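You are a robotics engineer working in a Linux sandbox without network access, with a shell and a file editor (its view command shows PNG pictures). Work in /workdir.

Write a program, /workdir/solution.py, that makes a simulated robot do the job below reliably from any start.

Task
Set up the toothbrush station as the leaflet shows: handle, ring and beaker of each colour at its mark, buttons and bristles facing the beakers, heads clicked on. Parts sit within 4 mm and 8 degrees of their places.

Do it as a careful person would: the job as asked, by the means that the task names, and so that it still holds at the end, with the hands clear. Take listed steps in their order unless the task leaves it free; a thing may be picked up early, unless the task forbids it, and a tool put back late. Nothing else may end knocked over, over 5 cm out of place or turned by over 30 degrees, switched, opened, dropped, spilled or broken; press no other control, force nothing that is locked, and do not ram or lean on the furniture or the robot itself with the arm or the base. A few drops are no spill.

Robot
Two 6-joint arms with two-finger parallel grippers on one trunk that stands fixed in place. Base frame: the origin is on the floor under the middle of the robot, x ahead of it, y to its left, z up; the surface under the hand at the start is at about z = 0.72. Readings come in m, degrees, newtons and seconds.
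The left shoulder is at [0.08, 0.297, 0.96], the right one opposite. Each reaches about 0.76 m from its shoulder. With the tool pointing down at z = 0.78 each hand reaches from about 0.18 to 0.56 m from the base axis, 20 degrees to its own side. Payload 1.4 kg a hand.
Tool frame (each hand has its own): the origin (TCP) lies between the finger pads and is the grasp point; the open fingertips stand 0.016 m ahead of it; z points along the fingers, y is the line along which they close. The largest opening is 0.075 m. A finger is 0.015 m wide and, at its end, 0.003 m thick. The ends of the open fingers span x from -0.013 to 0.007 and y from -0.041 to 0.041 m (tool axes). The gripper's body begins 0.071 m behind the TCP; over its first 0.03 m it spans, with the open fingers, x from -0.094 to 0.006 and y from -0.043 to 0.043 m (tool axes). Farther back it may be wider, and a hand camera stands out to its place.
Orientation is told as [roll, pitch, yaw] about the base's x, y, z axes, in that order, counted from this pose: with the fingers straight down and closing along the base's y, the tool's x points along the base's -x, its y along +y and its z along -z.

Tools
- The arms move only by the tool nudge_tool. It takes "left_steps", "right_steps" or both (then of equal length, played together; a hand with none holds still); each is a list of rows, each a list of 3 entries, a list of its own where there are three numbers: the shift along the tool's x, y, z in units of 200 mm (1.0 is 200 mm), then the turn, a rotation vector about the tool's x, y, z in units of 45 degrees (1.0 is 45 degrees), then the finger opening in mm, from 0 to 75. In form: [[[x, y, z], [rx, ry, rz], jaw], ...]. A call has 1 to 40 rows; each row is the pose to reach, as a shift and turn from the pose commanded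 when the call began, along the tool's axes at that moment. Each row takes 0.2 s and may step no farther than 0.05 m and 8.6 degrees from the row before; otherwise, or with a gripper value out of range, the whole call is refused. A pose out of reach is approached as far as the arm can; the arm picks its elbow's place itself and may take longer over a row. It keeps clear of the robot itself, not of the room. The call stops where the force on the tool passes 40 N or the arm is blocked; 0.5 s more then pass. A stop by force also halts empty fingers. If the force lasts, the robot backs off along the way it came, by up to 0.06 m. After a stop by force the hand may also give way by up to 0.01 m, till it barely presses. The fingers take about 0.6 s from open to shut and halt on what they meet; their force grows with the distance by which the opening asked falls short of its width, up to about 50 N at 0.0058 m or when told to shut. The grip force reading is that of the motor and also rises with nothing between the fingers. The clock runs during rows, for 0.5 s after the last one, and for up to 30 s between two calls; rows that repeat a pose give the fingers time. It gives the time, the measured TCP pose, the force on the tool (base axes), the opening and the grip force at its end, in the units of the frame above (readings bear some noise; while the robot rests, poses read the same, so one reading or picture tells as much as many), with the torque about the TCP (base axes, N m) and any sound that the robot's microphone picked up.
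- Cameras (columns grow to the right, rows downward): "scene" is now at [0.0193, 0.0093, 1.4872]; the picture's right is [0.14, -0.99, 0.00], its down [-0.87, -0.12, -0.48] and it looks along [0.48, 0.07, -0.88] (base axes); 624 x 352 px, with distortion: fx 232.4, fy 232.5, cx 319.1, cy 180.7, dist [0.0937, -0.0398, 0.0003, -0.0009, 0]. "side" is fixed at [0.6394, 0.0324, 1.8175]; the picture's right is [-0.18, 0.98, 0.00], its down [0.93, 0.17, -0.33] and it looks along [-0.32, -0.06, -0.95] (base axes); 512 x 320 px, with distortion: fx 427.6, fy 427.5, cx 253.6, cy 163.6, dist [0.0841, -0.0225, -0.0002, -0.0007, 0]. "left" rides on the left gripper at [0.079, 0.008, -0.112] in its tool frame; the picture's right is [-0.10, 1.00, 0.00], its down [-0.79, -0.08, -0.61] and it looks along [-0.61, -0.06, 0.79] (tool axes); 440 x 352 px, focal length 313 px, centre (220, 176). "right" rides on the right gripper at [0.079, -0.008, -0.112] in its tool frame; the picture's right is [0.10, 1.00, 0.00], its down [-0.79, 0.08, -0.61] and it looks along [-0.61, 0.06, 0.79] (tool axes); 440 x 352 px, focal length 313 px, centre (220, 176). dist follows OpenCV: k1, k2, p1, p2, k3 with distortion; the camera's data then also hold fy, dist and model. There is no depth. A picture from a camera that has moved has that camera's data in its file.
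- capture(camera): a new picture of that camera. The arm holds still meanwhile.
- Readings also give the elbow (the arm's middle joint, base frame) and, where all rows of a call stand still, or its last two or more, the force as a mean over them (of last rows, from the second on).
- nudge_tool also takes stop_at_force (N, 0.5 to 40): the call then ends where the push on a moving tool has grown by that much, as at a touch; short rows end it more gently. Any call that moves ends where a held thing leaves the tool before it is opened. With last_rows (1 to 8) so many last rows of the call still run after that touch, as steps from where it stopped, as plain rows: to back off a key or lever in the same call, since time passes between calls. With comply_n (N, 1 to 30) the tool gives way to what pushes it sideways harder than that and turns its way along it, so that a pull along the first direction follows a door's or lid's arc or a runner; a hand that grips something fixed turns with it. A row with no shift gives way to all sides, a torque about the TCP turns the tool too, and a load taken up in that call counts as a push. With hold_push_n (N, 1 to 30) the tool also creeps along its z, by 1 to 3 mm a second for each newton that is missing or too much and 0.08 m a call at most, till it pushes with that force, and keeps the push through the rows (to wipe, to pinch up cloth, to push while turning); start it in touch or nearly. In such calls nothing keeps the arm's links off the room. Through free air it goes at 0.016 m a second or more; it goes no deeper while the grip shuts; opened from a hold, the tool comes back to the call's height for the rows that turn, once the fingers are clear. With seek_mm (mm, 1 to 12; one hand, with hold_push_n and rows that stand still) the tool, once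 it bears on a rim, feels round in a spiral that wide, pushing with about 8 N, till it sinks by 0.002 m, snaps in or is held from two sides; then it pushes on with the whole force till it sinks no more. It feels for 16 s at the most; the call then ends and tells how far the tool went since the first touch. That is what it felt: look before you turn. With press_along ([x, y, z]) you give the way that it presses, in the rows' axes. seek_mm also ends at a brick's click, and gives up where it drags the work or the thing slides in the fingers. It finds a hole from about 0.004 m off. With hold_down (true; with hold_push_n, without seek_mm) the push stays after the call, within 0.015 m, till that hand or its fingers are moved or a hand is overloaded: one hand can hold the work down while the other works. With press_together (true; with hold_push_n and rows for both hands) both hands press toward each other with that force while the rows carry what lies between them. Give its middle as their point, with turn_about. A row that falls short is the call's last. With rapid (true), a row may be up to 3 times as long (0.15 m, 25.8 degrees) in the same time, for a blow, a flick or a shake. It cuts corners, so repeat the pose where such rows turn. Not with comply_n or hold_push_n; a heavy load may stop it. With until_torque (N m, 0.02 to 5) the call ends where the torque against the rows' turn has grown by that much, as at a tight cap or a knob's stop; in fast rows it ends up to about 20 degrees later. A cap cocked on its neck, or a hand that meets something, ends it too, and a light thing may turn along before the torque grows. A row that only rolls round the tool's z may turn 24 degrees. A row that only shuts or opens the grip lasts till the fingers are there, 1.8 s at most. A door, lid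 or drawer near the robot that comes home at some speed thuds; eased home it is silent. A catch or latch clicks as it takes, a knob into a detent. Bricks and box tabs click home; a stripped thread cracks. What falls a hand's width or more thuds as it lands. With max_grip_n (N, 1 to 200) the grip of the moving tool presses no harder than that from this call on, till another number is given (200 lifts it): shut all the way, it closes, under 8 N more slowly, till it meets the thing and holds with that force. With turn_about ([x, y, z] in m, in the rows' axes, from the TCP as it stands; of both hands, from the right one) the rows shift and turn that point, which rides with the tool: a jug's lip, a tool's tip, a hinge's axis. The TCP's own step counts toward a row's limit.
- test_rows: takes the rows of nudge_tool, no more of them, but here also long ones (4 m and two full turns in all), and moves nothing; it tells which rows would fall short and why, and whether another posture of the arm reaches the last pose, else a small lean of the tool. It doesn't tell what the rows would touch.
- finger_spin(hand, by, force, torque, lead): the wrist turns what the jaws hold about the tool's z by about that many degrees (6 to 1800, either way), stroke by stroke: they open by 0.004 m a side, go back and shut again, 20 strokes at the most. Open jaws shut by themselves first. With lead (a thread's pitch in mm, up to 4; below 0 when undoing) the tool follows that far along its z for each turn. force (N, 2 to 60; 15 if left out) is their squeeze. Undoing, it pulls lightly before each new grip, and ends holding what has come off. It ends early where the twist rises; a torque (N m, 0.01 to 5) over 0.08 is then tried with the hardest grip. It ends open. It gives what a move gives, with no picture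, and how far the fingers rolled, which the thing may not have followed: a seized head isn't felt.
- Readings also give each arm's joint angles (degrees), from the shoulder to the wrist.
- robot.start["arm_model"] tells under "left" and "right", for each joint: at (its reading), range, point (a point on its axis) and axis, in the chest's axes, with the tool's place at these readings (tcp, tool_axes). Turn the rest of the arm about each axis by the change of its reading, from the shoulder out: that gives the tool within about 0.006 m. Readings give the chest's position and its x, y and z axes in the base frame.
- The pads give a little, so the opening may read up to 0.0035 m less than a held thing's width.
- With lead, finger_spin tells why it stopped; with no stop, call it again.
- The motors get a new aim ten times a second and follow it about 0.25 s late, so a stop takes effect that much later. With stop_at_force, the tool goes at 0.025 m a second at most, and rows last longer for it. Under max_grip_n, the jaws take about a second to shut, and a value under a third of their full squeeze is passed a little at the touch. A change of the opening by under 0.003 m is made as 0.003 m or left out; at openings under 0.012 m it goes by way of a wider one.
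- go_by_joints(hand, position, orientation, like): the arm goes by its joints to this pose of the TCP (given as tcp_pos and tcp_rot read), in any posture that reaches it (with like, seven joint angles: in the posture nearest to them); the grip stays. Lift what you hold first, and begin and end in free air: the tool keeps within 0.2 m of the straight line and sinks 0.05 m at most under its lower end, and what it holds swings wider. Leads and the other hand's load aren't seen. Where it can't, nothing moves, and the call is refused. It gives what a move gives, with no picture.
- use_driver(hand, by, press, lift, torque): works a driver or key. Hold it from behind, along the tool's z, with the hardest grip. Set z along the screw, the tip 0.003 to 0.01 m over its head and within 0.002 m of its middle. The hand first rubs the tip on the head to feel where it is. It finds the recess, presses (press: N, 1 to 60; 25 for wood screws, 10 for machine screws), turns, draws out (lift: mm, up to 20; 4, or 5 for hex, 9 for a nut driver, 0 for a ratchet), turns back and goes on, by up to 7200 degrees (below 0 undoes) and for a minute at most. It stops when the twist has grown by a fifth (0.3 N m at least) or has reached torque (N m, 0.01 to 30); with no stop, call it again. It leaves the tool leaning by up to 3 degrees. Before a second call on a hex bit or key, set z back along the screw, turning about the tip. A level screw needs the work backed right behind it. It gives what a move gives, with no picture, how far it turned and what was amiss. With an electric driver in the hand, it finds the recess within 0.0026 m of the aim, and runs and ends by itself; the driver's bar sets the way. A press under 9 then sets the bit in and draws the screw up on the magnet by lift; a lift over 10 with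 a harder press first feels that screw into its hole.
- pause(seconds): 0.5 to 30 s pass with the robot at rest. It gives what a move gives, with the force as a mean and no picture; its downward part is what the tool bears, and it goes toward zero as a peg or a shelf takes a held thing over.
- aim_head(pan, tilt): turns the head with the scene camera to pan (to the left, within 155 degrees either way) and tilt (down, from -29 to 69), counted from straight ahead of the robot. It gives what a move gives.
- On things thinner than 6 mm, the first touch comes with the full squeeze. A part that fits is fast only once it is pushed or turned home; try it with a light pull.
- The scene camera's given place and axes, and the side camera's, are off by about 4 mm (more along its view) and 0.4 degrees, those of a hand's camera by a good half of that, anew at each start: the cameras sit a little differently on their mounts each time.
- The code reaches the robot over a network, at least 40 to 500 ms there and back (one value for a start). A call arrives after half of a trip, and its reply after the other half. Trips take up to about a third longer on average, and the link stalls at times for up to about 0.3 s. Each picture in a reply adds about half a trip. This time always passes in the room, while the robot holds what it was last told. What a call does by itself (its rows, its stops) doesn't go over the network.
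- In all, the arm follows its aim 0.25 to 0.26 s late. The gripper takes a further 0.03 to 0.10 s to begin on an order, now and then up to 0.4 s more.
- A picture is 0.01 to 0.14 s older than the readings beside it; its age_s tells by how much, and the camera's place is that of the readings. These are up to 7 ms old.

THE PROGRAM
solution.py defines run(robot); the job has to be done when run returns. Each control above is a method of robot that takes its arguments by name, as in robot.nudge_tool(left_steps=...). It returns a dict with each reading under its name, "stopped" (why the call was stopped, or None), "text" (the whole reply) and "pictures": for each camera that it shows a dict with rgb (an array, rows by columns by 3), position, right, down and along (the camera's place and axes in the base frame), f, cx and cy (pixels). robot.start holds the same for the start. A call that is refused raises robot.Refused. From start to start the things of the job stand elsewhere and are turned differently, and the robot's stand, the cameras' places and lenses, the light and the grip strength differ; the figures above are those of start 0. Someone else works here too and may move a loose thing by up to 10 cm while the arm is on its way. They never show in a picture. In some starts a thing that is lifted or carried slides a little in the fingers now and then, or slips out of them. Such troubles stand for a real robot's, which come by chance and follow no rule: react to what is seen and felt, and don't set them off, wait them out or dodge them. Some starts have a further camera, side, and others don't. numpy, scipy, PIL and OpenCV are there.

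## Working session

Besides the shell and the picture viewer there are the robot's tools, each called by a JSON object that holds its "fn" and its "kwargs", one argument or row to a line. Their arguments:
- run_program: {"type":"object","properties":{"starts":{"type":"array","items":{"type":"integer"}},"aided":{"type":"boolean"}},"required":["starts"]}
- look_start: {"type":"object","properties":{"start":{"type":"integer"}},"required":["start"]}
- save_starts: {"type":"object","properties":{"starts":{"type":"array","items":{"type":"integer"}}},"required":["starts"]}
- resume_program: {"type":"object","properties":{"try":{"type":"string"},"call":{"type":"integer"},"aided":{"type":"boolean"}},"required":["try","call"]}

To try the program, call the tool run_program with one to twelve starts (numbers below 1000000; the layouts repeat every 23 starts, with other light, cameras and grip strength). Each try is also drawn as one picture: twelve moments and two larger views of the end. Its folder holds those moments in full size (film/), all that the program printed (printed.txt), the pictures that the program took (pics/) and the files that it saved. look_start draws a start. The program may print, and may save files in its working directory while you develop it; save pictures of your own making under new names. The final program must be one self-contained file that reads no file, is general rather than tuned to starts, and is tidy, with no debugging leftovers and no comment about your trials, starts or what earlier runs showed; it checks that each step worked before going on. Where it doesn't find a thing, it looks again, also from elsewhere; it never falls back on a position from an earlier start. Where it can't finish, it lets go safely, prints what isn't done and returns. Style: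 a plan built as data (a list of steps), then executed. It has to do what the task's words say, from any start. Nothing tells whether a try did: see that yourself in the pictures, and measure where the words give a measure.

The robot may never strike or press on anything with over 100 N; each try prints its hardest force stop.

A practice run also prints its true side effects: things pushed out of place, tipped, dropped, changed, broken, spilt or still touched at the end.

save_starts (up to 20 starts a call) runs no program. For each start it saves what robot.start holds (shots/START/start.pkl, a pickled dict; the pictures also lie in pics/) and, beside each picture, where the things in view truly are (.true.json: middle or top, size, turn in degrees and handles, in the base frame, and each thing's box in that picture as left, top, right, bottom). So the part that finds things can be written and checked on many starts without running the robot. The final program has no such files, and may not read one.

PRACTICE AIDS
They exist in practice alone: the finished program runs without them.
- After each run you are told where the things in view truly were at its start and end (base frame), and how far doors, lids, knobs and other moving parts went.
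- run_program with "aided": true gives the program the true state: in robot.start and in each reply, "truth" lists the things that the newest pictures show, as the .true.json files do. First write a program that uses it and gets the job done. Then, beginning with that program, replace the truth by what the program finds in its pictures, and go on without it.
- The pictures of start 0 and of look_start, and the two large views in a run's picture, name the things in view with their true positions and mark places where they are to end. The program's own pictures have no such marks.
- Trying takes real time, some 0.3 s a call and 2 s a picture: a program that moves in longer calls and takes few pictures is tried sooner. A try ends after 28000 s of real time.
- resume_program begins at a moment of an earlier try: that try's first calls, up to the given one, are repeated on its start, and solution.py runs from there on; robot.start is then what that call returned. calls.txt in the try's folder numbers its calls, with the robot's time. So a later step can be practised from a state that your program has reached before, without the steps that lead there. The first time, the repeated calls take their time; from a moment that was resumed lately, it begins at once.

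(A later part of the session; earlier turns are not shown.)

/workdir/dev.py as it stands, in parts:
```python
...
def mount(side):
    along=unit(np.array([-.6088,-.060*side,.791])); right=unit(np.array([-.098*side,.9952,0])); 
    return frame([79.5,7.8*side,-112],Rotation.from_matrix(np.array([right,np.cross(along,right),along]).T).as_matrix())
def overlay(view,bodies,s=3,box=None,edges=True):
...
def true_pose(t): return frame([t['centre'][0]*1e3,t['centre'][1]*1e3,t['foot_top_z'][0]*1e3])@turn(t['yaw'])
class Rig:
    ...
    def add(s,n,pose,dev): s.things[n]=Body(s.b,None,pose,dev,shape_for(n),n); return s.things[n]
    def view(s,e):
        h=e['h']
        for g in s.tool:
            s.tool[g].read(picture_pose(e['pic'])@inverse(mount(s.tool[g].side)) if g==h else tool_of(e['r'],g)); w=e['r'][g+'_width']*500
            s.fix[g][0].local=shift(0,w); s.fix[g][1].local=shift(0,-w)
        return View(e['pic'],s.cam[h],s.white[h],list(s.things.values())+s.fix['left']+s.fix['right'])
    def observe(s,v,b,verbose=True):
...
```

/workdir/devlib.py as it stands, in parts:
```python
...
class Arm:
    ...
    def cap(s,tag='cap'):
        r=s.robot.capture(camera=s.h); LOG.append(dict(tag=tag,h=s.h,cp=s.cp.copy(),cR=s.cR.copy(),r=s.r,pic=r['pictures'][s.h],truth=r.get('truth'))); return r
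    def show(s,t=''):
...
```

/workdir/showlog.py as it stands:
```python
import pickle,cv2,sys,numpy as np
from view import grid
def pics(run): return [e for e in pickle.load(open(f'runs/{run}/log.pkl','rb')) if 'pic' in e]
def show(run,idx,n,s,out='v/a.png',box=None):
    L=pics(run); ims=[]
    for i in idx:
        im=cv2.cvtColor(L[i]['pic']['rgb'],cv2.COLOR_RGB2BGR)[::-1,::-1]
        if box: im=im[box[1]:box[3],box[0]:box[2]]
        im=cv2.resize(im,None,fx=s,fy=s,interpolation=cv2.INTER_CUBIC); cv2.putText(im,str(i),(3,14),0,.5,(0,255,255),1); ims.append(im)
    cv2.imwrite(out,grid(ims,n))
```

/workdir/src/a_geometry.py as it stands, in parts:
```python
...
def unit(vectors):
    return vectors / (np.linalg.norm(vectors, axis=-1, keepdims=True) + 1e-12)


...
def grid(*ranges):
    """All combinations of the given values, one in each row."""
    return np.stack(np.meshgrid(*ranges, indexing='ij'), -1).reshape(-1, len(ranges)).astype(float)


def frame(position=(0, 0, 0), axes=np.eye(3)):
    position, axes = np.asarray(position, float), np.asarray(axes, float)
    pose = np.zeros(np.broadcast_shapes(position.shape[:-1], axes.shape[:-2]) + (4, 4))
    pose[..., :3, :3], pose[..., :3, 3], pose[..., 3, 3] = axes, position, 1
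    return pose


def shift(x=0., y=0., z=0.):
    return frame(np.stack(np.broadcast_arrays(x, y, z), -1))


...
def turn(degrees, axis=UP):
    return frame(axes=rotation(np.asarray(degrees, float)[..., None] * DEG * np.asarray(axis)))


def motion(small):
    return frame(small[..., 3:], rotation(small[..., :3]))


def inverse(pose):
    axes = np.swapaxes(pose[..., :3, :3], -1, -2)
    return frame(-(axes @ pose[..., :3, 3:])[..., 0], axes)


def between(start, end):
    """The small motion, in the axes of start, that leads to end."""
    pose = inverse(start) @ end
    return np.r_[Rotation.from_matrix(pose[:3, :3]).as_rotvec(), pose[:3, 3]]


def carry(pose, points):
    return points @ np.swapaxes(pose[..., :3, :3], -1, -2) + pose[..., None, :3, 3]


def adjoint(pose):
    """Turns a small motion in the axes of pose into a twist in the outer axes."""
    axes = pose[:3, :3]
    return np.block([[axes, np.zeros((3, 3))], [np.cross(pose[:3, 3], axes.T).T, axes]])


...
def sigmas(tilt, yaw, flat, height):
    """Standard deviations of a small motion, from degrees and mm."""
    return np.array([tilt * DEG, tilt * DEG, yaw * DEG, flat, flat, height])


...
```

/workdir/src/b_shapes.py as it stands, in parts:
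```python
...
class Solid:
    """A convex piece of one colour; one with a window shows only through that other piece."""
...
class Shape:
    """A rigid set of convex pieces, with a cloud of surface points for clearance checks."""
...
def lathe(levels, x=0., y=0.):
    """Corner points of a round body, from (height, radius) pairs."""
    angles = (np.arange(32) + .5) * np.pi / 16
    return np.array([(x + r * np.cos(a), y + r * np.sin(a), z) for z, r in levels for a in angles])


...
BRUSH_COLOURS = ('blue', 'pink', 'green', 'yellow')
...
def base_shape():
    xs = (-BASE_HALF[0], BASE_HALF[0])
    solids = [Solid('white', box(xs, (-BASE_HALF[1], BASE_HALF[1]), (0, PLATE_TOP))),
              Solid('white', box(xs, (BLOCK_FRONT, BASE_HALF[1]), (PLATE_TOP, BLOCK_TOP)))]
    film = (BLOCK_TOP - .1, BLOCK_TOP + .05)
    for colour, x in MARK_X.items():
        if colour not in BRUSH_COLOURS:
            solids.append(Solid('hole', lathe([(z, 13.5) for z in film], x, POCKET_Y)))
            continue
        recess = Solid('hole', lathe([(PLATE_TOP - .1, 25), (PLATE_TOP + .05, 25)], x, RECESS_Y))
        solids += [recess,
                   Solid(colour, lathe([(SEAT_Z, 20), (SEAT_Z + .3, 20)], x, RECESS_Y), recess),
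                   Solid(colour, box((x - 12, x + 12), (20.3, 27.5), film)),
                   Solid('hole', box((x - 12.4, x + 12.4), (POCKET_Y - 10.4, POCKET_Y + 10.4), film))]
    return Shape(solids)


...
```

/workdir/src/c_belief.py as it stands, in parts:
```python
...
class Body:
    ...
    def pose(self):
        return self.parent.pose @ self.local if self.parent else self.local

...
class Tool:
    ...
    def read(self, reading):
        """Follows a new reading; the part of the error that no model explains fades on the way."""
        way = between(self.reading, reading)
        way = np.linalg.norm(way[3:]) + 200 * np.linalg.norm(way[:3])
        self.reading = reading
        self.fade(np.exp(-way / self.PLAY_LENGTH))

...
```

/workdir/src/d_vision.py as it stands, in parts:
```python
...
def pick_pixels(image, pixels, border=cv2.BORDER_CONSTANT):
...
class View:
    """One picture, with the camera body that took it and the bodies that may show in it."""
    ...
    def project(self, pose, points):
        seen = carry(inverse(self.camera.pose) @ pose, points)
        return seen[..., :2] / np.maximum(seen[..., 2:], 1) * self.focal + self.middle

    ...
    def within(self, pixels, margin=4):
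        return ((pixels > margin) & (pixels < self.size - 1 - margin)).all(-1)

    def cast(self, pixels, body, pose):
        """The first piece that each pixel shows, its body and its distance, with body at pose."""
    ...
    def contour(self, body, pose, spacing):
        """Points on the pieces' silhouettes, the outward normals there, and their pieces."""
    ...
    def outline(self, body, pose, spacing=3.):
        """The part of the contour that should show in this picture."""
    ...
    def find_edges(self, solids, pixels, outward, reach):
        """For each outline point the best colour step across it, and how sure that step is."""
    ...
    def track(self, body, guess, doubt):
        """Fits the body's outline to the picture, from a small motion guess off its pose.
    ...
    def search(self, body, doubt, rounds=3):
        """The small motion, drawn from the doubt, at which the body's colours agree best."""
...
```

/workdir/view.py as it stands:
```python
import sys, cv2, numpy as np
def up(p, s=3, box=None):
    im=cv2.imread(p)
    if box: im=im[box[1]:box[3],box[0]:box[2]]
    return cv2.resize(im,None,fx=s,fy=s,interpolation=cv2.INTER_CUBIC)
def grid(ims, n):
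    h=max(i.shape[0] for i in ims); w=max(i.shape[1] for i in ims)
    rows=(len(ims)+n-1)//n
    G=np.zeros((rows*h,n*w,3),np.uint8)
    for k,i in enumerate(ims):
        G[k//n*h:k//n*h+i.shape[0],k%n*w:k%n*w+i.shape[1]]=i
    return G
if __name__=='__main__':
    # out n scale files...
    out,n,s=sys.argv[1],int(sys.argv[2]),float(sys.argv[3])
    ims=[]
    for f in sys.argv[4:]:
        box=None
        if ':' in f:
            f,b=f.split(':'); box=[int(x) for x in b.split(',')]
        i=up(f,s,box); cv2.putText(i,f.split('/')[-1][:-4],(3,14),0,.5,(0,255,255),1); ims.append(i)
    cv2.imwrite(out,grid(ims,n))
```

View /workdir/v/a.png

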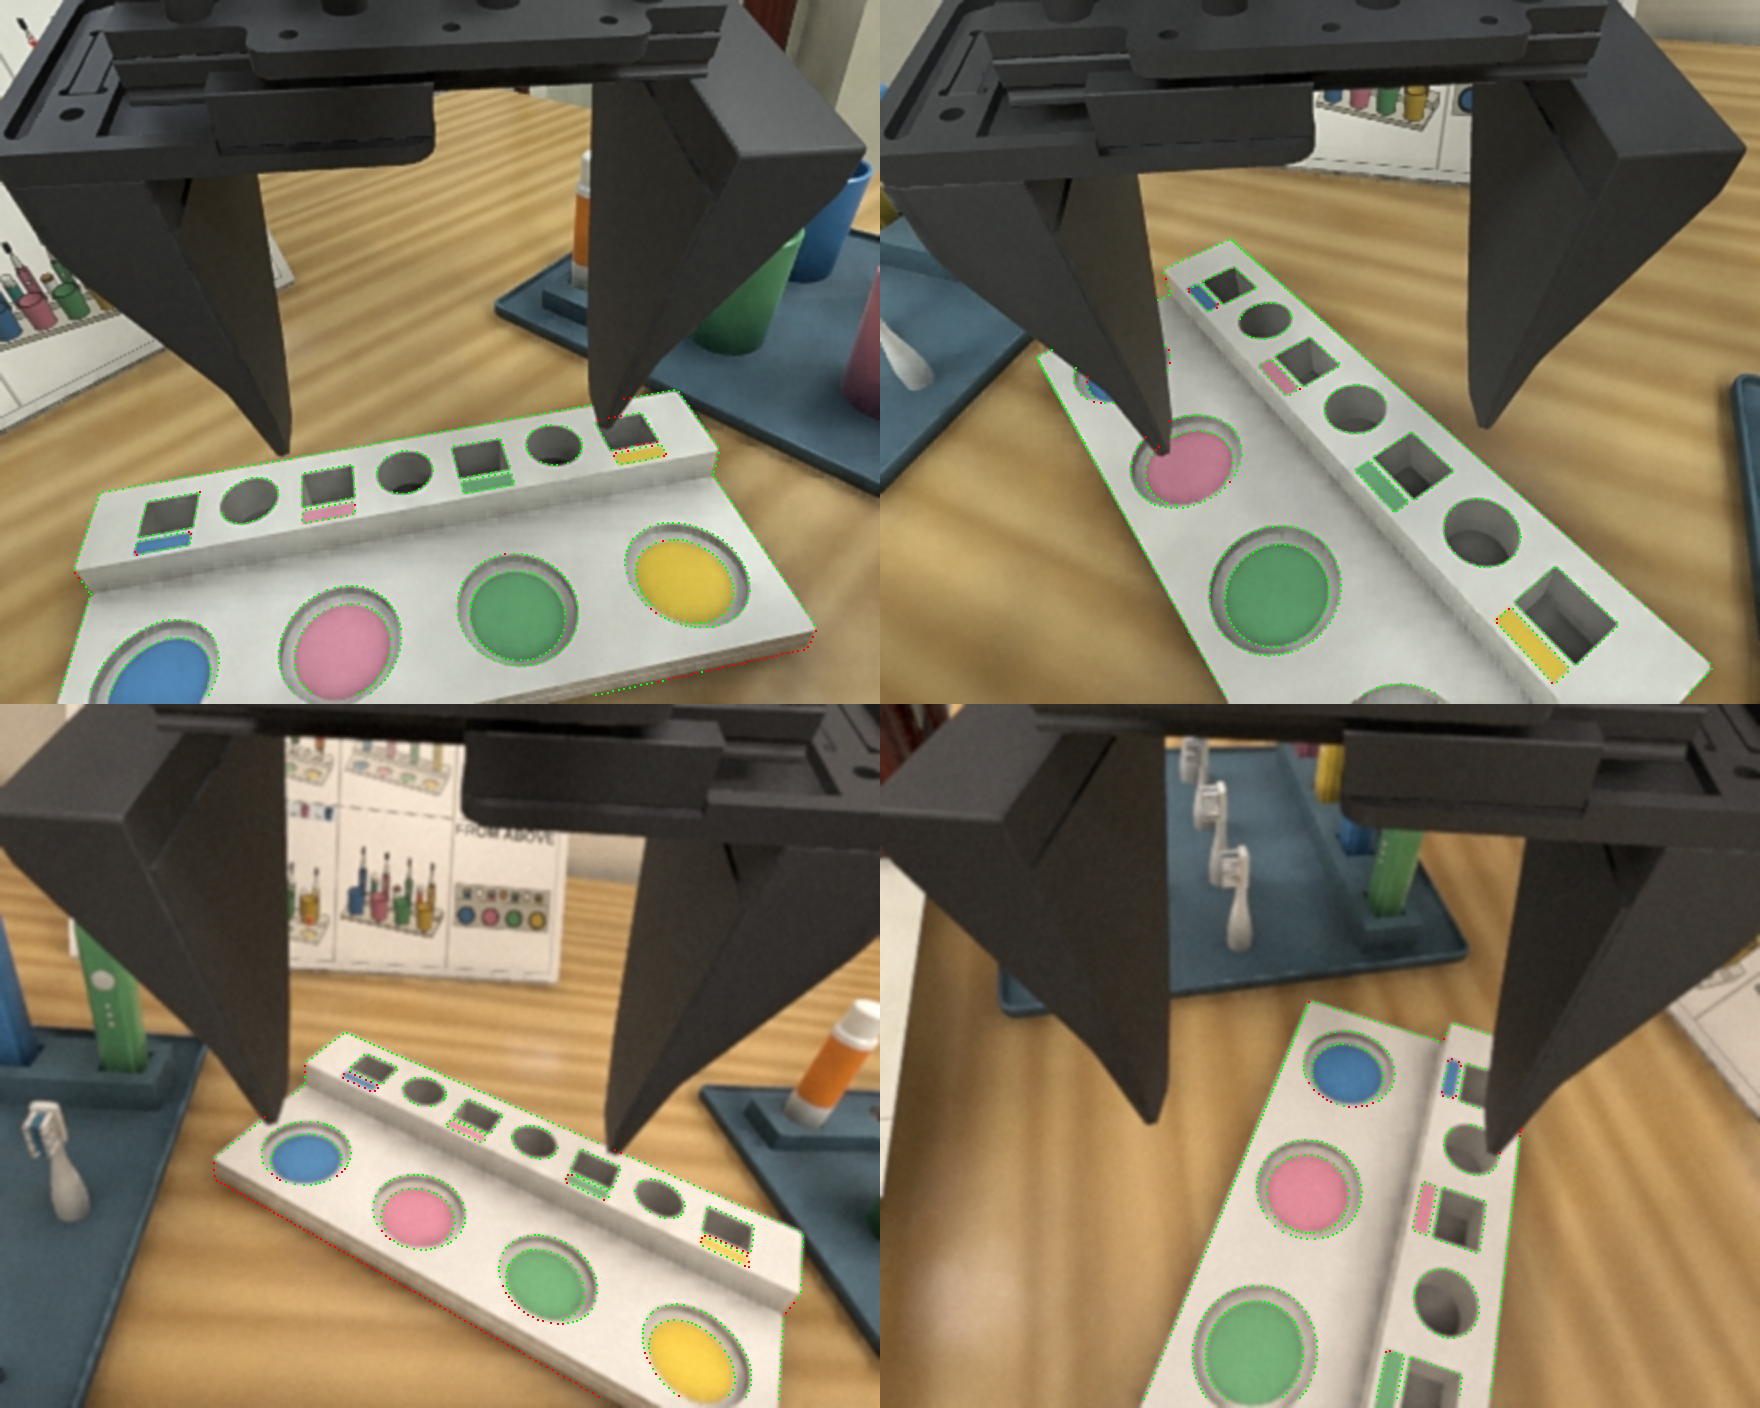

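```bash
cd /workdir; cat >> dev.py <<'E'
from scipy.spatial import cKDTree
class Loose:
    def __init__(s,pose,shape): s.pose,s.shape=pose,shape
class Still:
    def __init__(s,pose,parent=None): s.pose,s.parent=pose,parent
def freeze(v,b):
    import copy
    w=copy.copy(v); w.camera=Still(v.camera.pose.copy()); w.bodies=[Loose(o.pose.copy(),o.shape) for o in v.bodies if o is not b]; w.maps={}
    return w,Loose(b.pose.copy(),b.shape),b.name
def fitdims(items,build,D,free,iters=6,loose=sigmas(1,2,1.5,1.5),sig=1.5,dil=.15):
    D=dict(D)
    for it in range(iters):
        A=np.eye(len(free))/sig**2; g=np.zeros(len(free)); cache={}; shares=[]; rms=[]
        for v,b,name in items:
            if name not in cache: cache[name]=[build(name,D)]+[build(name,{**D,k:D[k]+.05}) for k in free]
            shapes=cache[name]; b.shape=shapes[0]
            f=v.track(b,np.zeros(6),np.diag(loose**2)); shares.append(f.share)
            if f.count<15: continue
            b.pose=b.pose@motion(f.small)
            P,N,S,px,o=v.outline(b,b.pose,2.); e,sure=v.find_edges(S,px,o,2.5 if it<3 else 2.); r=dot(e-px,o)
            idx=np.array([shapes[0].solids.index(s) for s in S]); res=[]
            for sh in shapes:
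                Pc,Nc,Sc=v.contour(Loose(b.pose,sh),b.pose,.5); ic=np.array([sh.solids.index(s) for s in Sc]); pc=v.project(b.pose,Pc)
                oc=unit((Nc@(inverse(v.camera.pose)@b.pose)[:3,:3].T)[:,:2])
                _,j=cKDTree(np.c_[pc,ic*1e3,oc*3]).query(np.c_[px,idx*1e3,o*3]); res.append(dot(pc[j]-px,oc[j]))
            JD=np.clip((np.array(res[1:])-res[0]).T/.05,-6,6)
            rel=inverse(v.camera.pose)@b.pose; gain=v.focal/carry(rel,P)[:,2]/np.linalg.norm((N@rel[:3,:3].T)[:,:2],axis=1)
            J=np.c_[gain[:,None]*np.c_[np.cross(P,N),N],np.ones(len(P))]; w=sure/(1+(r/(1.2 if it<3 else .6))**2)/.5**2
            H=np.linalg.inv(J.T@(J*w[:,None])+np.diag(1/np.r_[loose,dil]**2)); B=J.T@(JD*w[:,None])
            A+=JD.T@(JD*w[:,None])-B.T@H@B; g+=JD.T@(w*r)-B.T@H@(J.T@(w*r)); rms.append(np.median(abs(r[sure>.3])))
        d=np.linalg.solve(A,g)
        for k,x in zip(free,d): D[k]+=x
    sd=np.sqrt(np.diag(np.linalg.inv(A)))
    print(' '.join(f'{k}={D[k]:.2f}±{s:.2f}' for k,s in zip(free,sd)),'| share',np.round(np.mean(shares),2),'med',np.round(np.mean(rms),2),len(items))
    return D
def balance(v,b):
    pts=grid(np.linspace(-140,140,29),(-57,6,57),(0,)); pts[:,2]=np.where(pts[:,1]>18,34,16)
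    px=v.project(b.pose,pts); ok=v.within(px); pc,ow,_=v.cast(px[ok],b,b.pose)
    c=pick_pixels(v.rgb,px[ok][np.array([o is b and p.colour=='white' for p,o in zip(pc,ow)],bool)])
    return np.median(c,0) if len(c)>8 else None
E
cat > t1.py <<'E'
exec(open('dev.py').read())
L=[e for e in pickle.load(open('runs/006_start1/log.pkl','rb')) if e['tag']=='view']
rig=Rig(pickle.load(open('shots/1/start.pkl','rb')))
base=rig.add('base',frame([380,-3,720])@turn(-121),sigmas(.1,3,8,1))
items=[]
for k,e in enumerate(L):
    v=rig.view(e); rig.observe(v,base,False); w=balance(v,base)
    if k in(0,20): rig.white[e['h']]=rig.white[e['h']]*w
    if k%3==0: print(w,end=' ')
    items.append(freeze(v,base))
print(rig.white)
def build(n,d):
    xs=(-d['L'],d['L']); S=[Solid('white',box(xs,(-d['W'],d['W']),(d['z0'],d['hp']))),Solid('white',box(xs,(d['yf'],d['W']),(d['hp'],34)))]
    film=(33.9,34.05)
    for c,x in MARK_X.items():
        if c not in BRUSH_COLOURS: S.append(Solid('hole',lathe([(z,d['rr']) for z in film],x,d['ry']))); continue
        rec=Solid('hole',lathe([(d['hp']-.1,d['recr']),(d['hp']+.05,d['recr'])],x,d['recy']))
        S+=[rec,Solid(c,lathe([(d['dz']-.2,d['dr']),(d['dz'],d['dr'])],x,d['recy']),rec),Solid(c,box((x-d['sw'],x+d['sw']),(d['s0'],d['s1']),film)),Solid('hole',box((x-d['pw'],x+d['pw']),(d['py']-d['pd'],d['py']+d['pd']),film))]
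    return Shape(S)
D=dict(L=148,W=62,z0=0,hp=16,yf=18,rr=13.5,ry=40,recr=25,recy=-28,dz=10.3,dr=20,sw=12,s0=20.3,s1=27.5,pw=12.4,pd=10.4,py=40)
for part in(items[1:20],items[21:]): fitdims(part,build,D,list(D),iters=4)
E
time python t1.py
```

```text
[0.9  0.91 0.87] [1.09 1.09 1.1 ] [1.1 1.1 1.1] [1.09 1.09 1.09] [1.01 1.02 1.02] [1.05 1.05 1.06] [1.11 1.11 1.11] [1.09 1.09 1.08] [0.93 0.93 0.92] [1. 1. 1.] [0.98 0.98 0.98] [0.98 0.98 0.98] [1.02 1.02 1.01] [1.1  1.1  1.09] {'left': array([194.19, 195.97, 186.39]), 'right': array([219.68, 205.64, 189.56])}
L=148.13±0.03 W=62.06±0.03 z0=2.52±0.08 hp=15.92±0.06 yf=19.14±0.06 rr=13.51±0.03 ry=39.90±0.03 recr=25.00±0.02 recy=-28.08±0.02 dz=10.12±0.05 dr=19.97±0.02 sw=12.03±0.04 s0=20.26±0.04 s1=27.28±0.04 pw=12.37±0.03 pd=10.31±0.03 py=39.93±0.03 | share 0.96 med 0.11 19
L=148.44±0.03 W=62.28±0.03 z0=2.56±0.09 hp=15.88±0.05 yf=18.51±0.08 rr=13.43±0.02 ry=39.89±0.02 recr=25.02±0.02 recy=-28.07±0.02 dz=10.01±0.05 dr=19.92±0.02 sw=11.99±0.04 s0=20.34±0.04 s1=27.15±0.04 pw=12.30±0.02 pd=10.22±0.02 py=39.92±0.02 | share 0.95 med 0.24 19
real	0m38.281s
user	0m37.593s
sys	0m0.199s
```

```bash
cd /workdir; sed -i 's/(-BASE_HALF\[1\], BASE_HALF\[1\]), (0, PLATE_TOP)/(-BASE_HALF[1], BASE_HALF[1]), (2.5, PLATE_TOP)/; s/(20.3, 27.5)/(20.3, 27.3)/; s/x - 12.4, x + 12.4), (POCKET_Y - 10.4, POCKET_Y + 10.4)/x - 12.35, x + 12.35), (POCKET_Y - 10.3, POCKET_Y + 10.3)/; s/(SEAT_Z, 20), (SEAT_Z + .3, 20)/(SEAT_Z, 20), (SEAT_Z + .1, 20)/' src/b_shapes.py
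cat > t2.py <<'E'
exec(open('dev.py').read())
import json
def load(run,s):
    L=[e for e in pickle.load(open(f'runs/{run}/log.pkl','rb')) if 'pic' in e]
    rig=Rig(pickle.load(open(f'shots/{s}/start.pkl','rb')))
    T={t['name']:t for c in('scene','side','left','right') for t in json.load(open(f'shots/{s}/pics/000_{c}.true.json'))['things']}
    for e in L:
        for t in e['truth'] or []:
            if 'head' not in t['name']: T.setdefault(t['name'],t)
    for n,t in T.items(): rig.add(n,true_pose(t),sigmas(.3,1,.7,.5))
    for c in BRUSH_COLOURS: rig.add(c+' head',true_pose(T[c+' brush handle'])@shift(0,-100),sigmas(.5,3,4,1.5))
    return L,rig
def sweep(L,rig,verbose=True):
    out={}
    for k,e in enumerate(L):
        if e['tag']=='gripper': continue
        v=rig.view(e); 
        if verbose: print(k,e['tag'],e['h'])
        cand=[]
        for b in rig.things.values():
            n=len(v.outline(b,b.pose)[0]); d=np.linalg.norm(b.pose[:3,3]-v.camera.pose[:3,3])
            if n>25 and d<330: cand.append((-n*(.1 if 'head' in b.name else 1),b.name))
        good=[]
        for _,n in sorted(cand):
            f=rig.observe(v,rig.things[n],verbose)
            if f.share>.45: good.append(n)
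        out[k]=(overlay(v,[rig.things[n] for _,n in cand],2),[freeze(v,rig.things[n]) for n in good])
    return out
if __name__=='__main__':
    L,rig=load('008_start1',1); rig.white={'left': np.array([194.19, 195.97, 186.39]), 'right': np.array([219.68, 205.64, 189.56])}
    o=sweep(L[:15],rig)
    cv2.imwrite('v/a.png',tiles([o[k][0] for k in (1,4,9,13)],2))
E
python t2.py | cut -c1-100 | head -90
```

```text
0 handle left
  blue brush handle      px 43.8 n 145 share 0.76 chi 6.5 [ -1.54   4.82  -2.33 -11.03   3.51 -14.13
  green brush handle     px 3.9 n 132 share 0.67 chi 3.7 [-0.72  0.04  0.07  1.62  1.2  -0.74]
  yellow brush handle    px 2.8 n 127 share 0.79 chi 14.3 [-0.66 -0.27  1.64 -2.26  1.83 -0.97]
  pink brush handle      px 2.3 n 56 share 0.88 chi 11.8 [-0.24 -0.07  0.88 -2.04 -4.27  0.39]
1 handle left
  pink brush handle      px 3.2 n 122 share 0.87 chi 3.9 [-0.29 -0.1   0.48  0.25  1.89 -1.55]
  blue brush handle      px 2.0 n 121 share 0.59 chi 0.8 [-0.07  0.13  0.06  0.32 -0.4   0.18]
  green brush handle     px 1.5 n 123 share 0.67 chi 6.3 [ 0.07  0.11  0.54 -0.2   2.2  -0.55]
  yellow brush handle    px 1.4 n 121 share 0.80 chi 6.6 [ 0.17  0.39  0.31  0.38 -0.27 -0.4 ]
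2 handle left
  blue brush handle      px 3.4 n 150 share 0.43 chi 0.8 [ 0.17 -0.03  0.09  1.64  0.01  0.06]
  green brush handle     px 3.1 n 131 share 0.73 chi 1.5 [ 0.21 -0.06  0.11  2.33  0.48 -0.23]
  yellow brush handle    px 2.3 n 115 share 0.77 chi 17.1 [ 0.24  0.64 -0.9   2.13  4.   -0.3 ]
  pink brush handle      px 2.0 n 47 share 1.00 chi 12.6 [-0.08  0.01  0.12 -1.82 -0.37  0.19]
  green head             px 5.5 n 46 share 0.85 chi 0.5 [0.05 0.   0.54 2.2  1.24 0.57]
3 handle left
  blue brush handle      px 3.5 n 110 share 0.59 chi 0.6 [-0.16  0.1   0.11 -0.02 -1.74 -0.38]
  yellow brush handle    px 1.9 n 107 share 0.70 chi 4.8 [ 0.22 -0.02  0.32 -0.17 -1.32 -0.07]
4 head left
  blue brush handle      px 1.7 n 124 share 0.63 chi 1.6 [ 0.11  0.05 -0.27 -0.22  1.3   0.99]
  yellow brush handle    px 1.4 n 124 share 0.74 chi 1.4 [-0.09 -0.12 -0.14 -0.27 -0.13  0.26]
  pink brush handle      px 1.1 n 61 share 0.51 chi 2.3 [-0.07  0.18  0.    0.29  0.56 -0.08]
  green brush handle     px 1.0 n 50 share 0.38 chi 3.0 [-0.01 -0.08  0.13 -0.41  0.78 -0.09]
  blue head              px 6.3 n 64 share 0.80 chi 3.5 [-0.66 -0.37  0.45  1.7  -0.7   2.29]
  green head             px 3.8 n 66 share 0.76 chi 3.6 [-0.4  -0.16  0.05  1.12  0.05  0.66]
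  pink head              px 6.0 n 63 share 0.67 chi 1.3 [-0.02  0.56 -0.53 -1.74  1.09 -0.09]
  yellow head            px 6.4 n 48 share 0.79 chi 1.3 [-0.19 -0.19 -0.11  1.18 -0.96  1.58]
5 head left
  blue brush handle      px 1.4 n 131 share 0.71 chi 0.8 [-0.05 -0.15 -0.2   0.11 -0.21 -0.66]
  yellow brush handle    px 1.2 n 117 share 0.79 chi 0.6 [-0.03  0.09 -0.   -0.21 -0.22 -0.18]
  pink brush handle      px 1.1 n 90 share 0.62 chi 1.7 [-0.06  0.18 -0.01  0.21  0.44  0.02]
  green brush handle     px 0.9 n 74 share 0.35 chi 1.1 [-0.01 -0.03  0.05 -0.3   0.35 -0.01]
  green head             px 1.4 n 72 share 0.60 chi 2.9 [-0.11  0.   -0.16  0.49 -0.34  0.59]
  blue head              px 2.2 n 63 share 0.83 chi 1.0 [-0.14 -0.11 -0.4   0.28  0.44 -0.75]
  pink head              px 3.1 n 63 share 0.81 chi 1.0 [ 0.11 -0.03  0.6   0.19 -0.32  0.72]
  yellow head            px 2.3 n 60 share 0.78 chi 1.1 [-0.09  0.06 -1.25 -0.01  0.38 -0.7 ]
6 head left
  pink brush handle      px 3.6 n 162 share 0.70 chi 3.8 [-0.08  0.23  0.21  1.78 -2.67 -0.6 ]
  yellow brush handle    px 1.3 n 74 share 0.51 chi 4.1 [ 0.01 -0.17  0.2   0.13  1.44 -0.12]
  green marker ring      px 1.8 n 28 share 0.96 chi 37.1 [-0.34 -0.56  0.05  7.07  0.26  0.55]
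  pink head              px 2.0 n 54 share 0.81 chi 3.0 [-0.14 -0.09 -0.11 -0.76  1.54 -0.83]
  yellow head            px 1.2 n 43 share 0.91 chi 4.2 [-0.41  0.05  0.7  -0.38  1.14 -0.87]
  blue head              px 0.9 n 33 share 0.91 chi 1.2 [-0.28 -0.06 -0.66  0.25  0.38  0.01]
7 ring left
  green brush handle     px 2.1 n 45 share 0.29 chi 0.3 [ 0.01 -0.03 -0.08  0.66  0.09  0.08]
  pink marker ring       px 3.7 n 35 share 0.94 chi 12.2 [ 0.16  0.18  0.1  -4.9   1.96 -0.05]
  pink brush handle      px 1.3 n 38 share 0.11 chi 1.6 [-0.01  0.08 -0.11  1.1   0.82 -0.02]
  yellow marker ring     px 2.1 n 37 share 0.97 chi 1.6 [-0.01 -0.03 -0.02  1.06  0.35  0.49]
  blue head              px 1.7 n 52 share 0.69 chi 16.9 [ 0.22 -0.12 -0.51 -0.65 -0.08  3.4 ]
  green head             px 1.4 n 20 share 0.50 chi 1.5 [ 0.01 -0.02 -0.05 -0.46  0.34 -0.05]
8 ring left
  green brush handle     px 1.1 n 56 share 0.46 chi 0.2 [-0.   -0.02 -0.06 -0.28  0.28  0.01]
  pink marker ring       px 2.4 n 52 share 0.96 chi 3.3 [ 0.17 -0.05  0.17 -0.75 -0.61 -1.03]
  blue brush handle      px 1.0 n 51 share 0.27 chi 1.1 [ 0.01  0.06  0.03  0.42  0.35 -0.17]
  yellow marker ring     px 1.8 n 36 share 0.81 chi 0.2 [ 0.01 -0.02  0.01  0.17 -0.2  -0.18]
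  blue head              px 1.1 n 56 share 0.54 chi 1.6 [ 0.03 -0.15 -0.14  0.08 -0.28  0.58]
  green head             px 1.2 n 35 share 0.43 chi 0.8 [-0.02 -0.03 -0.01 -0.3   0.01 -0.15]
9 disp right
  orange toothpaste disp px 40.1 n 153 share 0.69 chi 0.9 [ 0.93  2.26 -0.27 -6.89  6.77  2.43]
  mint toothpaste dispen px 7.9 n 129 share 0.59 chi 25.1 [-0.19 -0.21 -2.92  4.78 -9.19  2.51]
  sand timer             px 1.8 n 85 share 0.29 chi 17.0 [ 1.05  0.08  0.14  1.25 -2.24 -1.34]
  green rinsing beaker   px 2.9 n 37 share 0.84 chi 2.4 [ 0.32  0.2   0.5   1.42 -1.17 -0.58]
10 disp right
  orange toothpaste disp px 3.9 n 102 share 0.78 chi 3.6 [-0.09 -0.55 -0.01  2.38 -1.77 -1.18]
  sand timer             px 2.3 n 51 share 0.29 chi 0.5 [ 0.06 -0.02 -0.08 -0.12 -0.44 -0.35]
11 disp right
  mint toothpaste dispen px 3.3 n 109 share 0.71 chi 6.2 [ 0.02 -0.49  0.06  2.1  -2.02 -3.38]
  sand timer             px 2.0 n 69 share 0.32 chi 0.4 [ 0.01  0.21  0.    0.06  0.41 -0.1 ]
12 beaker right
  green rinsing beaker   px 4.8 n 92 share 0.51 chi 9.3 [ 0.47  0.21 -0.26 -2.75  1.35  4.26]
  blue rinsing beaker    px 2.2 n 84 share 0.70 chi 11.7 [ 0.1   0.24  0.04  2.72 -2.19  3.49]
  sand timer             px 1.3 n 74 share 0.27 chi 1.6 [-0.08 -0.03 -0.15  0.87 -0.81 -0.41]
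  orange toothpaste disp px 1.1 n 69 share 0.54 chi 3.4 [-0.02  0.01 -0.31  1.06  0.34  0.06]
  mint toothpaste dispen px 1.2 n 36 share 0.42 chi 6.6 [ 0.15 -0.05  0.24 -0.83  1.58 -0.24]
13 beaker right
  pink rinsing beaker    px 3.6 n 93 share 0.72 chi 15.9 [-0.28 -0.19  0.24  2.48 -5.68  1.53]
  yellow rinsing beaker  px 1.9 n 80 share 0.45 chi 11.2 [ 0.1   0.14 -0.37 -1.2  -2.1  -2.44]
  green rinsing beaker   px 1.3 n 73 share 0.32 chi 0.1 [ 0.02  0.12  0.03 -0.1  -0.06  0.06]
  blue rinsing beaker    px 1.3 n 66 share 0.48 chi 0.9 [ 0.04 -0.2   0.05 -0.53  0.46  0.11]
14 beaker right
  pink rinsing beaker    px 2.3 n 98 share 0.86 chi 11.3 [-0.41 -0.28 -0.02  0.44 -4.25 -0.58]
  blue rinsing beaker    px 1.2 n 65 share 0.51 chi 15.2 [-0.52  0.04 -0.24 -0.05 -1.93 -2.71]
  yellow rinsing beaker  px 1.7 n 53 share 0.43 chi 6.8 [ 0.19  0.05 -0.17 -1.27 -0.08 -1.95]
  green rinsing beaker   px 1.2 n 51 share 0.49 chi 5.0 [-0.09 -0.08 -0.03  0.79  0.29 -1.37]
```

View /workdir/v/a.png

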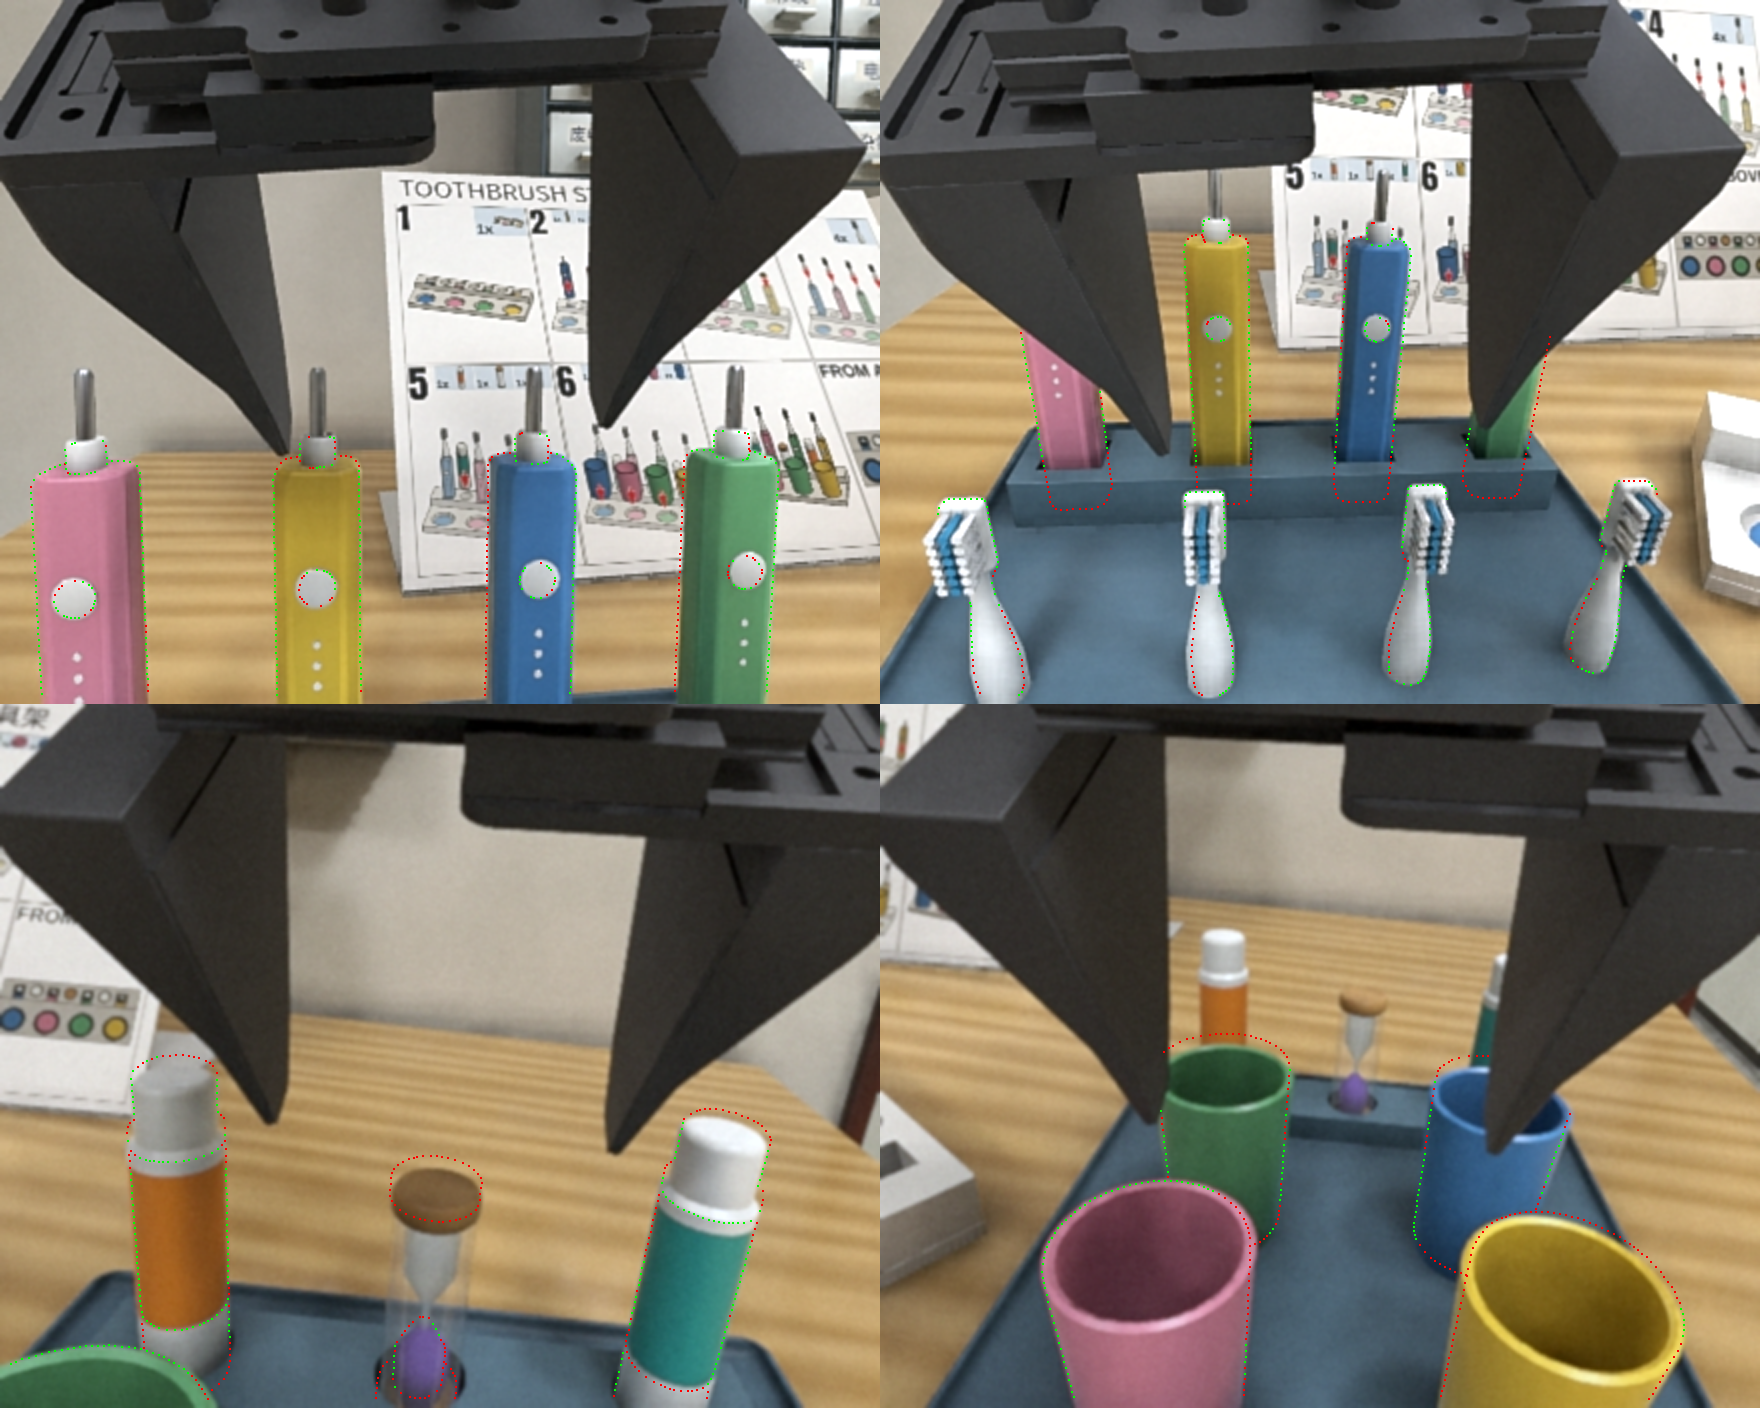

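```bash
cd /workdir; python - <<'E'
from showlog import *
L=pics('008_start1'); ims=[]
for i,box in((15,(60,60,380,250)),(17,(60,60,380,250))):
    im=cv2.cvtColor(L[i]['pic']['rgb'],cv2.COLOR_RGB2BGR)[::-1,::-1][box[1]:box[3],box[0]:box[2]]
    im=np.uint8(255*(im/255)**.55); ims.append(cv2.resize(im,None,fx=3.5,fy=3.5,interpolation=cv2.INTER_CUBIC))
cv2.imwrite('v/a.png',grid(ims,1))
E
```

```text
(no output)
```

View /workdir/v/a.png

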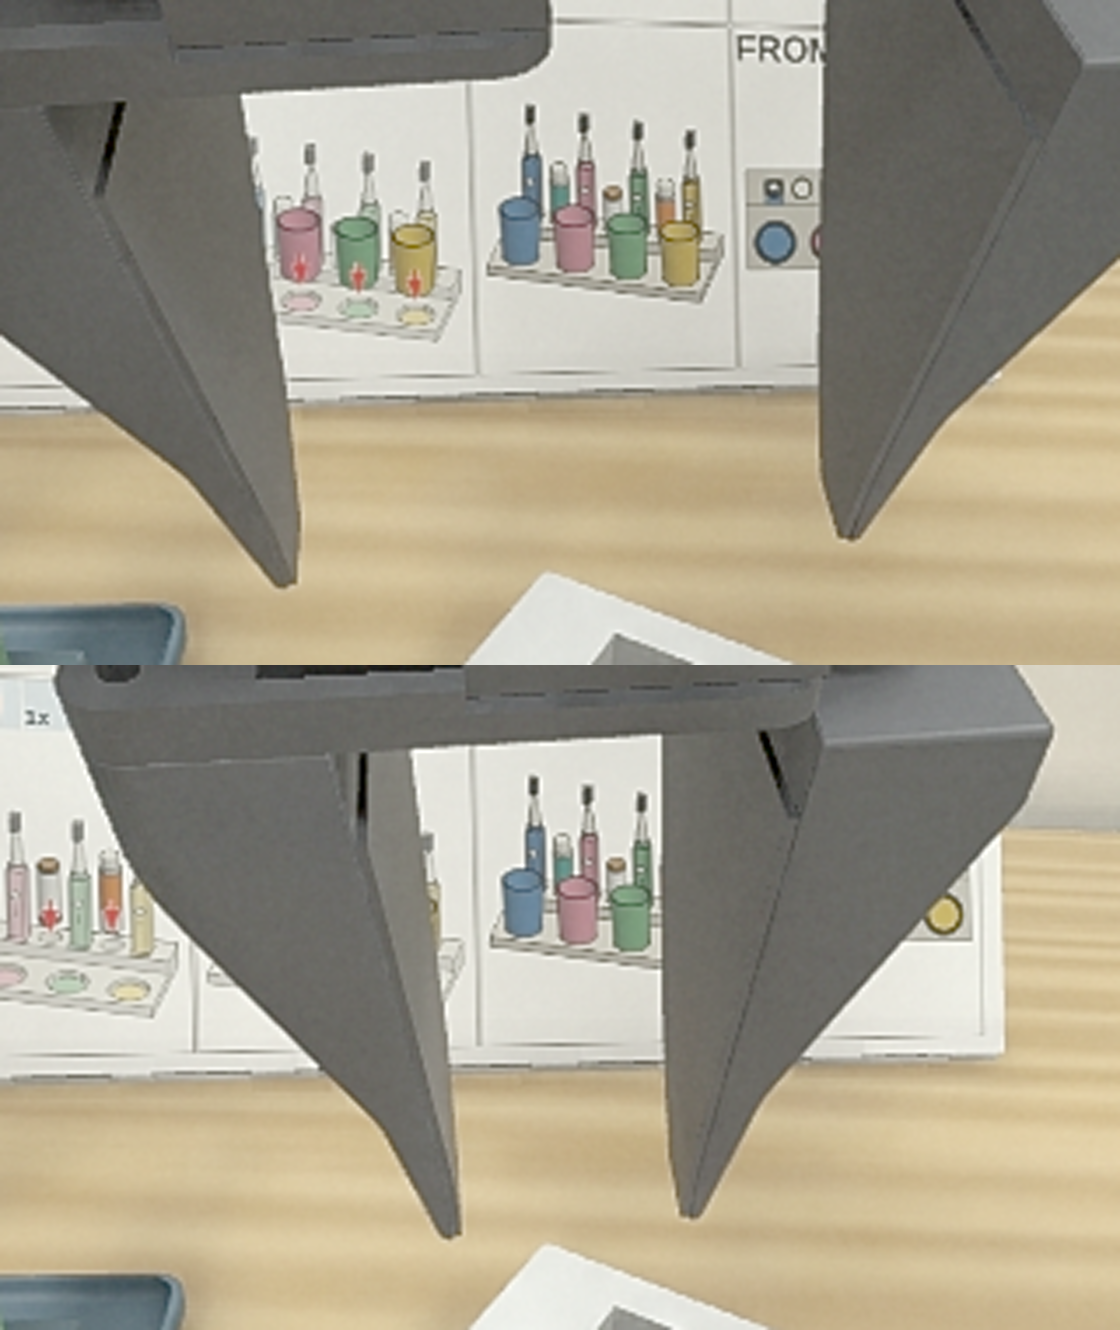

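```bash
cd /workdir; cat > t3.py <<'E'
exec(open('dev.py').read())
def finger(d,side,w):
    tip=[(d['xa'],0,d['za']),(d['xa'],d['ta'],d['za']),(d['xb'],0,d['zb']),(d['xb'],d['ta'],d['zb'])]
    t=(d['zk']-d['zb'])/(-45-d['zb']); xc=d['xb']+t*(d['xd']-d['xb'])
    kink=[(d['xk'],0,d['zk']),(d['xk'],d['yk'],d['zk']),(xc,0,d['zk']),(xc,d['yk'],d['zk'])]
    root=[(d['xu'],d['yu'],d['zu']),(d['xu'],d['yv'],d['zv']),(d['xu'],4,d['zv']),(d['xd'],0,-45),(d['xd'],18,-45),(-70,4,d['zv']),(-70,d['yv'],d['zv'])]
    return [Solid('dark',(np.array(p)+[0,w/2,0])*[1,side,1]) for p in(tip+kink,kink+root)]
def build(w,d): return Shape(finger(d,1,w)+finger(d,-1,w)+[Solid(None,box((-94,4),(-46,46),(-101,-59)))])
D=dict(xa=4.5,za=16,ta=2,xb=-4.5,zb=14,xd=-62,xk=3.5,yk=8,zk=-9.6,xu=3,yu=25.8,zu=-51,yv=25,zv=-61); free=list(D)
groups=[]
for s in range(23):
    st=pickle.load(open(f'shots/{s}/start.pkl','rb'))
    for side,h in((1,'left'),(-1,'right')):
        pics=[(st['pictures'][h],75)]
        if s<2: pics+=[(e['pic'],round(e['r'][h+'_width']*1e3)) for e in pickle.load(open(f'runs/008_start{s}/log.pkl','rb')) if 'pic' in e and e['h']==h and e['tag']=='self']
        groups.append(dict(side=side,x=np.zeros(6),views=[(View(p,Still(np.eye(4)),np.array([205.,200,190]),[]),w) for p,w in pics]))
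prior=np.r_[[.3*DEG]*3,2,2,3]
for it in range(9):
    shapes={w:[build(w,D)]+[build(w,{**D,k:D[k]+.05}) for k in free] for w in(75,30,0)}
    A=np.eye(len(free))/3**2; g=np.zeros(len(free)); st=[]; rms=[]
    for G in groups:
        Hh=np.diag(1/np.r_[prior,.2]**2); gh=-Hh@np.r_[G['x'],0]; B=np.zeros((7,len(free)))
        cam=mount(G['side'])@motion(G['x'])
        for v,w in G['views']:
            v.camera.pose=cam; b=Loose(np.eye(4),shapes[w][0])
            if it==0 and v is G['views'][0][0]:
                b2=Loose(cam,b.shape); root=adjoint(cam)*prior; sm=v.search(b,root@root.T); cam=inverse(motion(sm))@cam; G['x']=between(mount(G['side']),cam); v.camera.pose=cam; gh=-Hh@np.r_[G['x'],0]
            P,N,S,px,o=v.outline(b,b.pose,3.); reach=5 if it<2 else 2.5; e,sure=v.find_edges(S,px,o,reach); r=dot(e-px,o)
            idx=np.array([b.shape.solids.index(s) for s in S]); res=[]
            for sh in shapes[w]:
                Pc,Nc,Sc=v.contour(Loose(b.pose,sh),b.pose,1.); ic=np.array([sh.solids.index(s) for s in Sc]); pc=v.project(b.pose,Pc); oc=unit((Nc@cam[:3,:3])[:,:2])
                _,j=cKDTree(np.c_[pc,ic*1e3,oc*9]).query(np.c_[px,idx*1e3,o*9]); res.append(dot(pc[j]-px,oc[j]))
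            JD=np.clip((np.array(res[1:])-res[0]).T/.05,-8,8); Pc=carry(inverse(cam),P); Nc=N@cam[:3,:3]; gain=v.focal/Pc[:,2]/np.linalg.norm(Nc[:,:2],axis=1)
            J=np.c_[-gain[:,None]*np.c_[np.cross(Pc,Nc),Nc],np.ones(len(P))]; wt=sure/(1+(r/(reach/4))**2)/.5**2
            Hh+=J.T@(J*wt[:,None]); gh+=J.T@(wt*r); B+=J.T@(JD*wt[:,None]); A+=JD.T@(JD*wt[:,None]); g+=JD.T@(wt*r); rms.append((np.median(abs(r[sure>.3])),np.mean((sure>.3)&(abs(r)<1))))
        Hi=np.linalg.inv(Hh); A-=B.T@Hi@B; g-=B.T@Hi@gh; st.append((Hi,B,gh))
    d=np.linalg.solve(A,g)
    for k,x in zip(free,d): D[k]+=x
    for G,(Hi,B,gh) in zip(groups,st): G['x']=G['x']+(Hi@(gh-B@d))[:6]
    print(np.mean(rms,0),end=' ')
print(' '.join(f'{k}={D[k]:.2f}±{s:.2f}' for k,s in zip(free,np.sqrt(np.diag(np.linalg.inv(A))))))
X=np.array([G['x'] for G in groups])*np.r_[[57.3]*3,1,1,1]; print(X[::2].mean(0),X[::2].std(0),X[1::2].mean(0),X[1::2].std(0),X[:4])
ims=[overlay(v,[Loose(np.eye(4),shapes[w][0])],2,(0,0,440,250)) for v,w in groups[2]['views'][1:]+groups[7]['views']]
cv2.imwrite('v/a.png',tiles(ims,2))
E
time python t3.py
```

```text
[2.09 0.21] [0.96 0.48] [0.48 0.59] [0.38 0.62] [0.34 0.65] [0.34 0.66] [0.33 0.67] [0.31 0.67] [0.29 0.67] xa=5.60±0.36 za=14.61±0.39 ta=2.77±0.04 xb=-7.80±0.36 zb=13.94±0.39 xd=-48.10±0.50 xk=6.52±0.35 yk=6.41±0.04 zk=-11.80±0.39 xu=8.33±0.35 yu=22.77±0.03 zu=-56.11±0.38 yv=22.95±0.03 zv=-68.72±0.38
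[-0.09 -0.03  0.14  0.29  0.29 -0.97] [0.16 0.13 0.22 1.56 1.28 3.88] [-0.13  0.01 -0.08 -0.94 -0.53  0.69] [0.15 0.14 0.11 1.98 0.96 2.52] [[-0.3  -0.15  0.17  0.76  0.26  0.86]
 [-0.07  0.13 -0.23 -0.45 -0.86  1.42]
 [-0.49  0.06 -0.03  0.97  1.68 -4.79]
 [-0.25 -0.02 -0.22  0.5  -0.34  4.25]]
real	0m17.562s
user	0m16.526s
sys	0m0.562s
```

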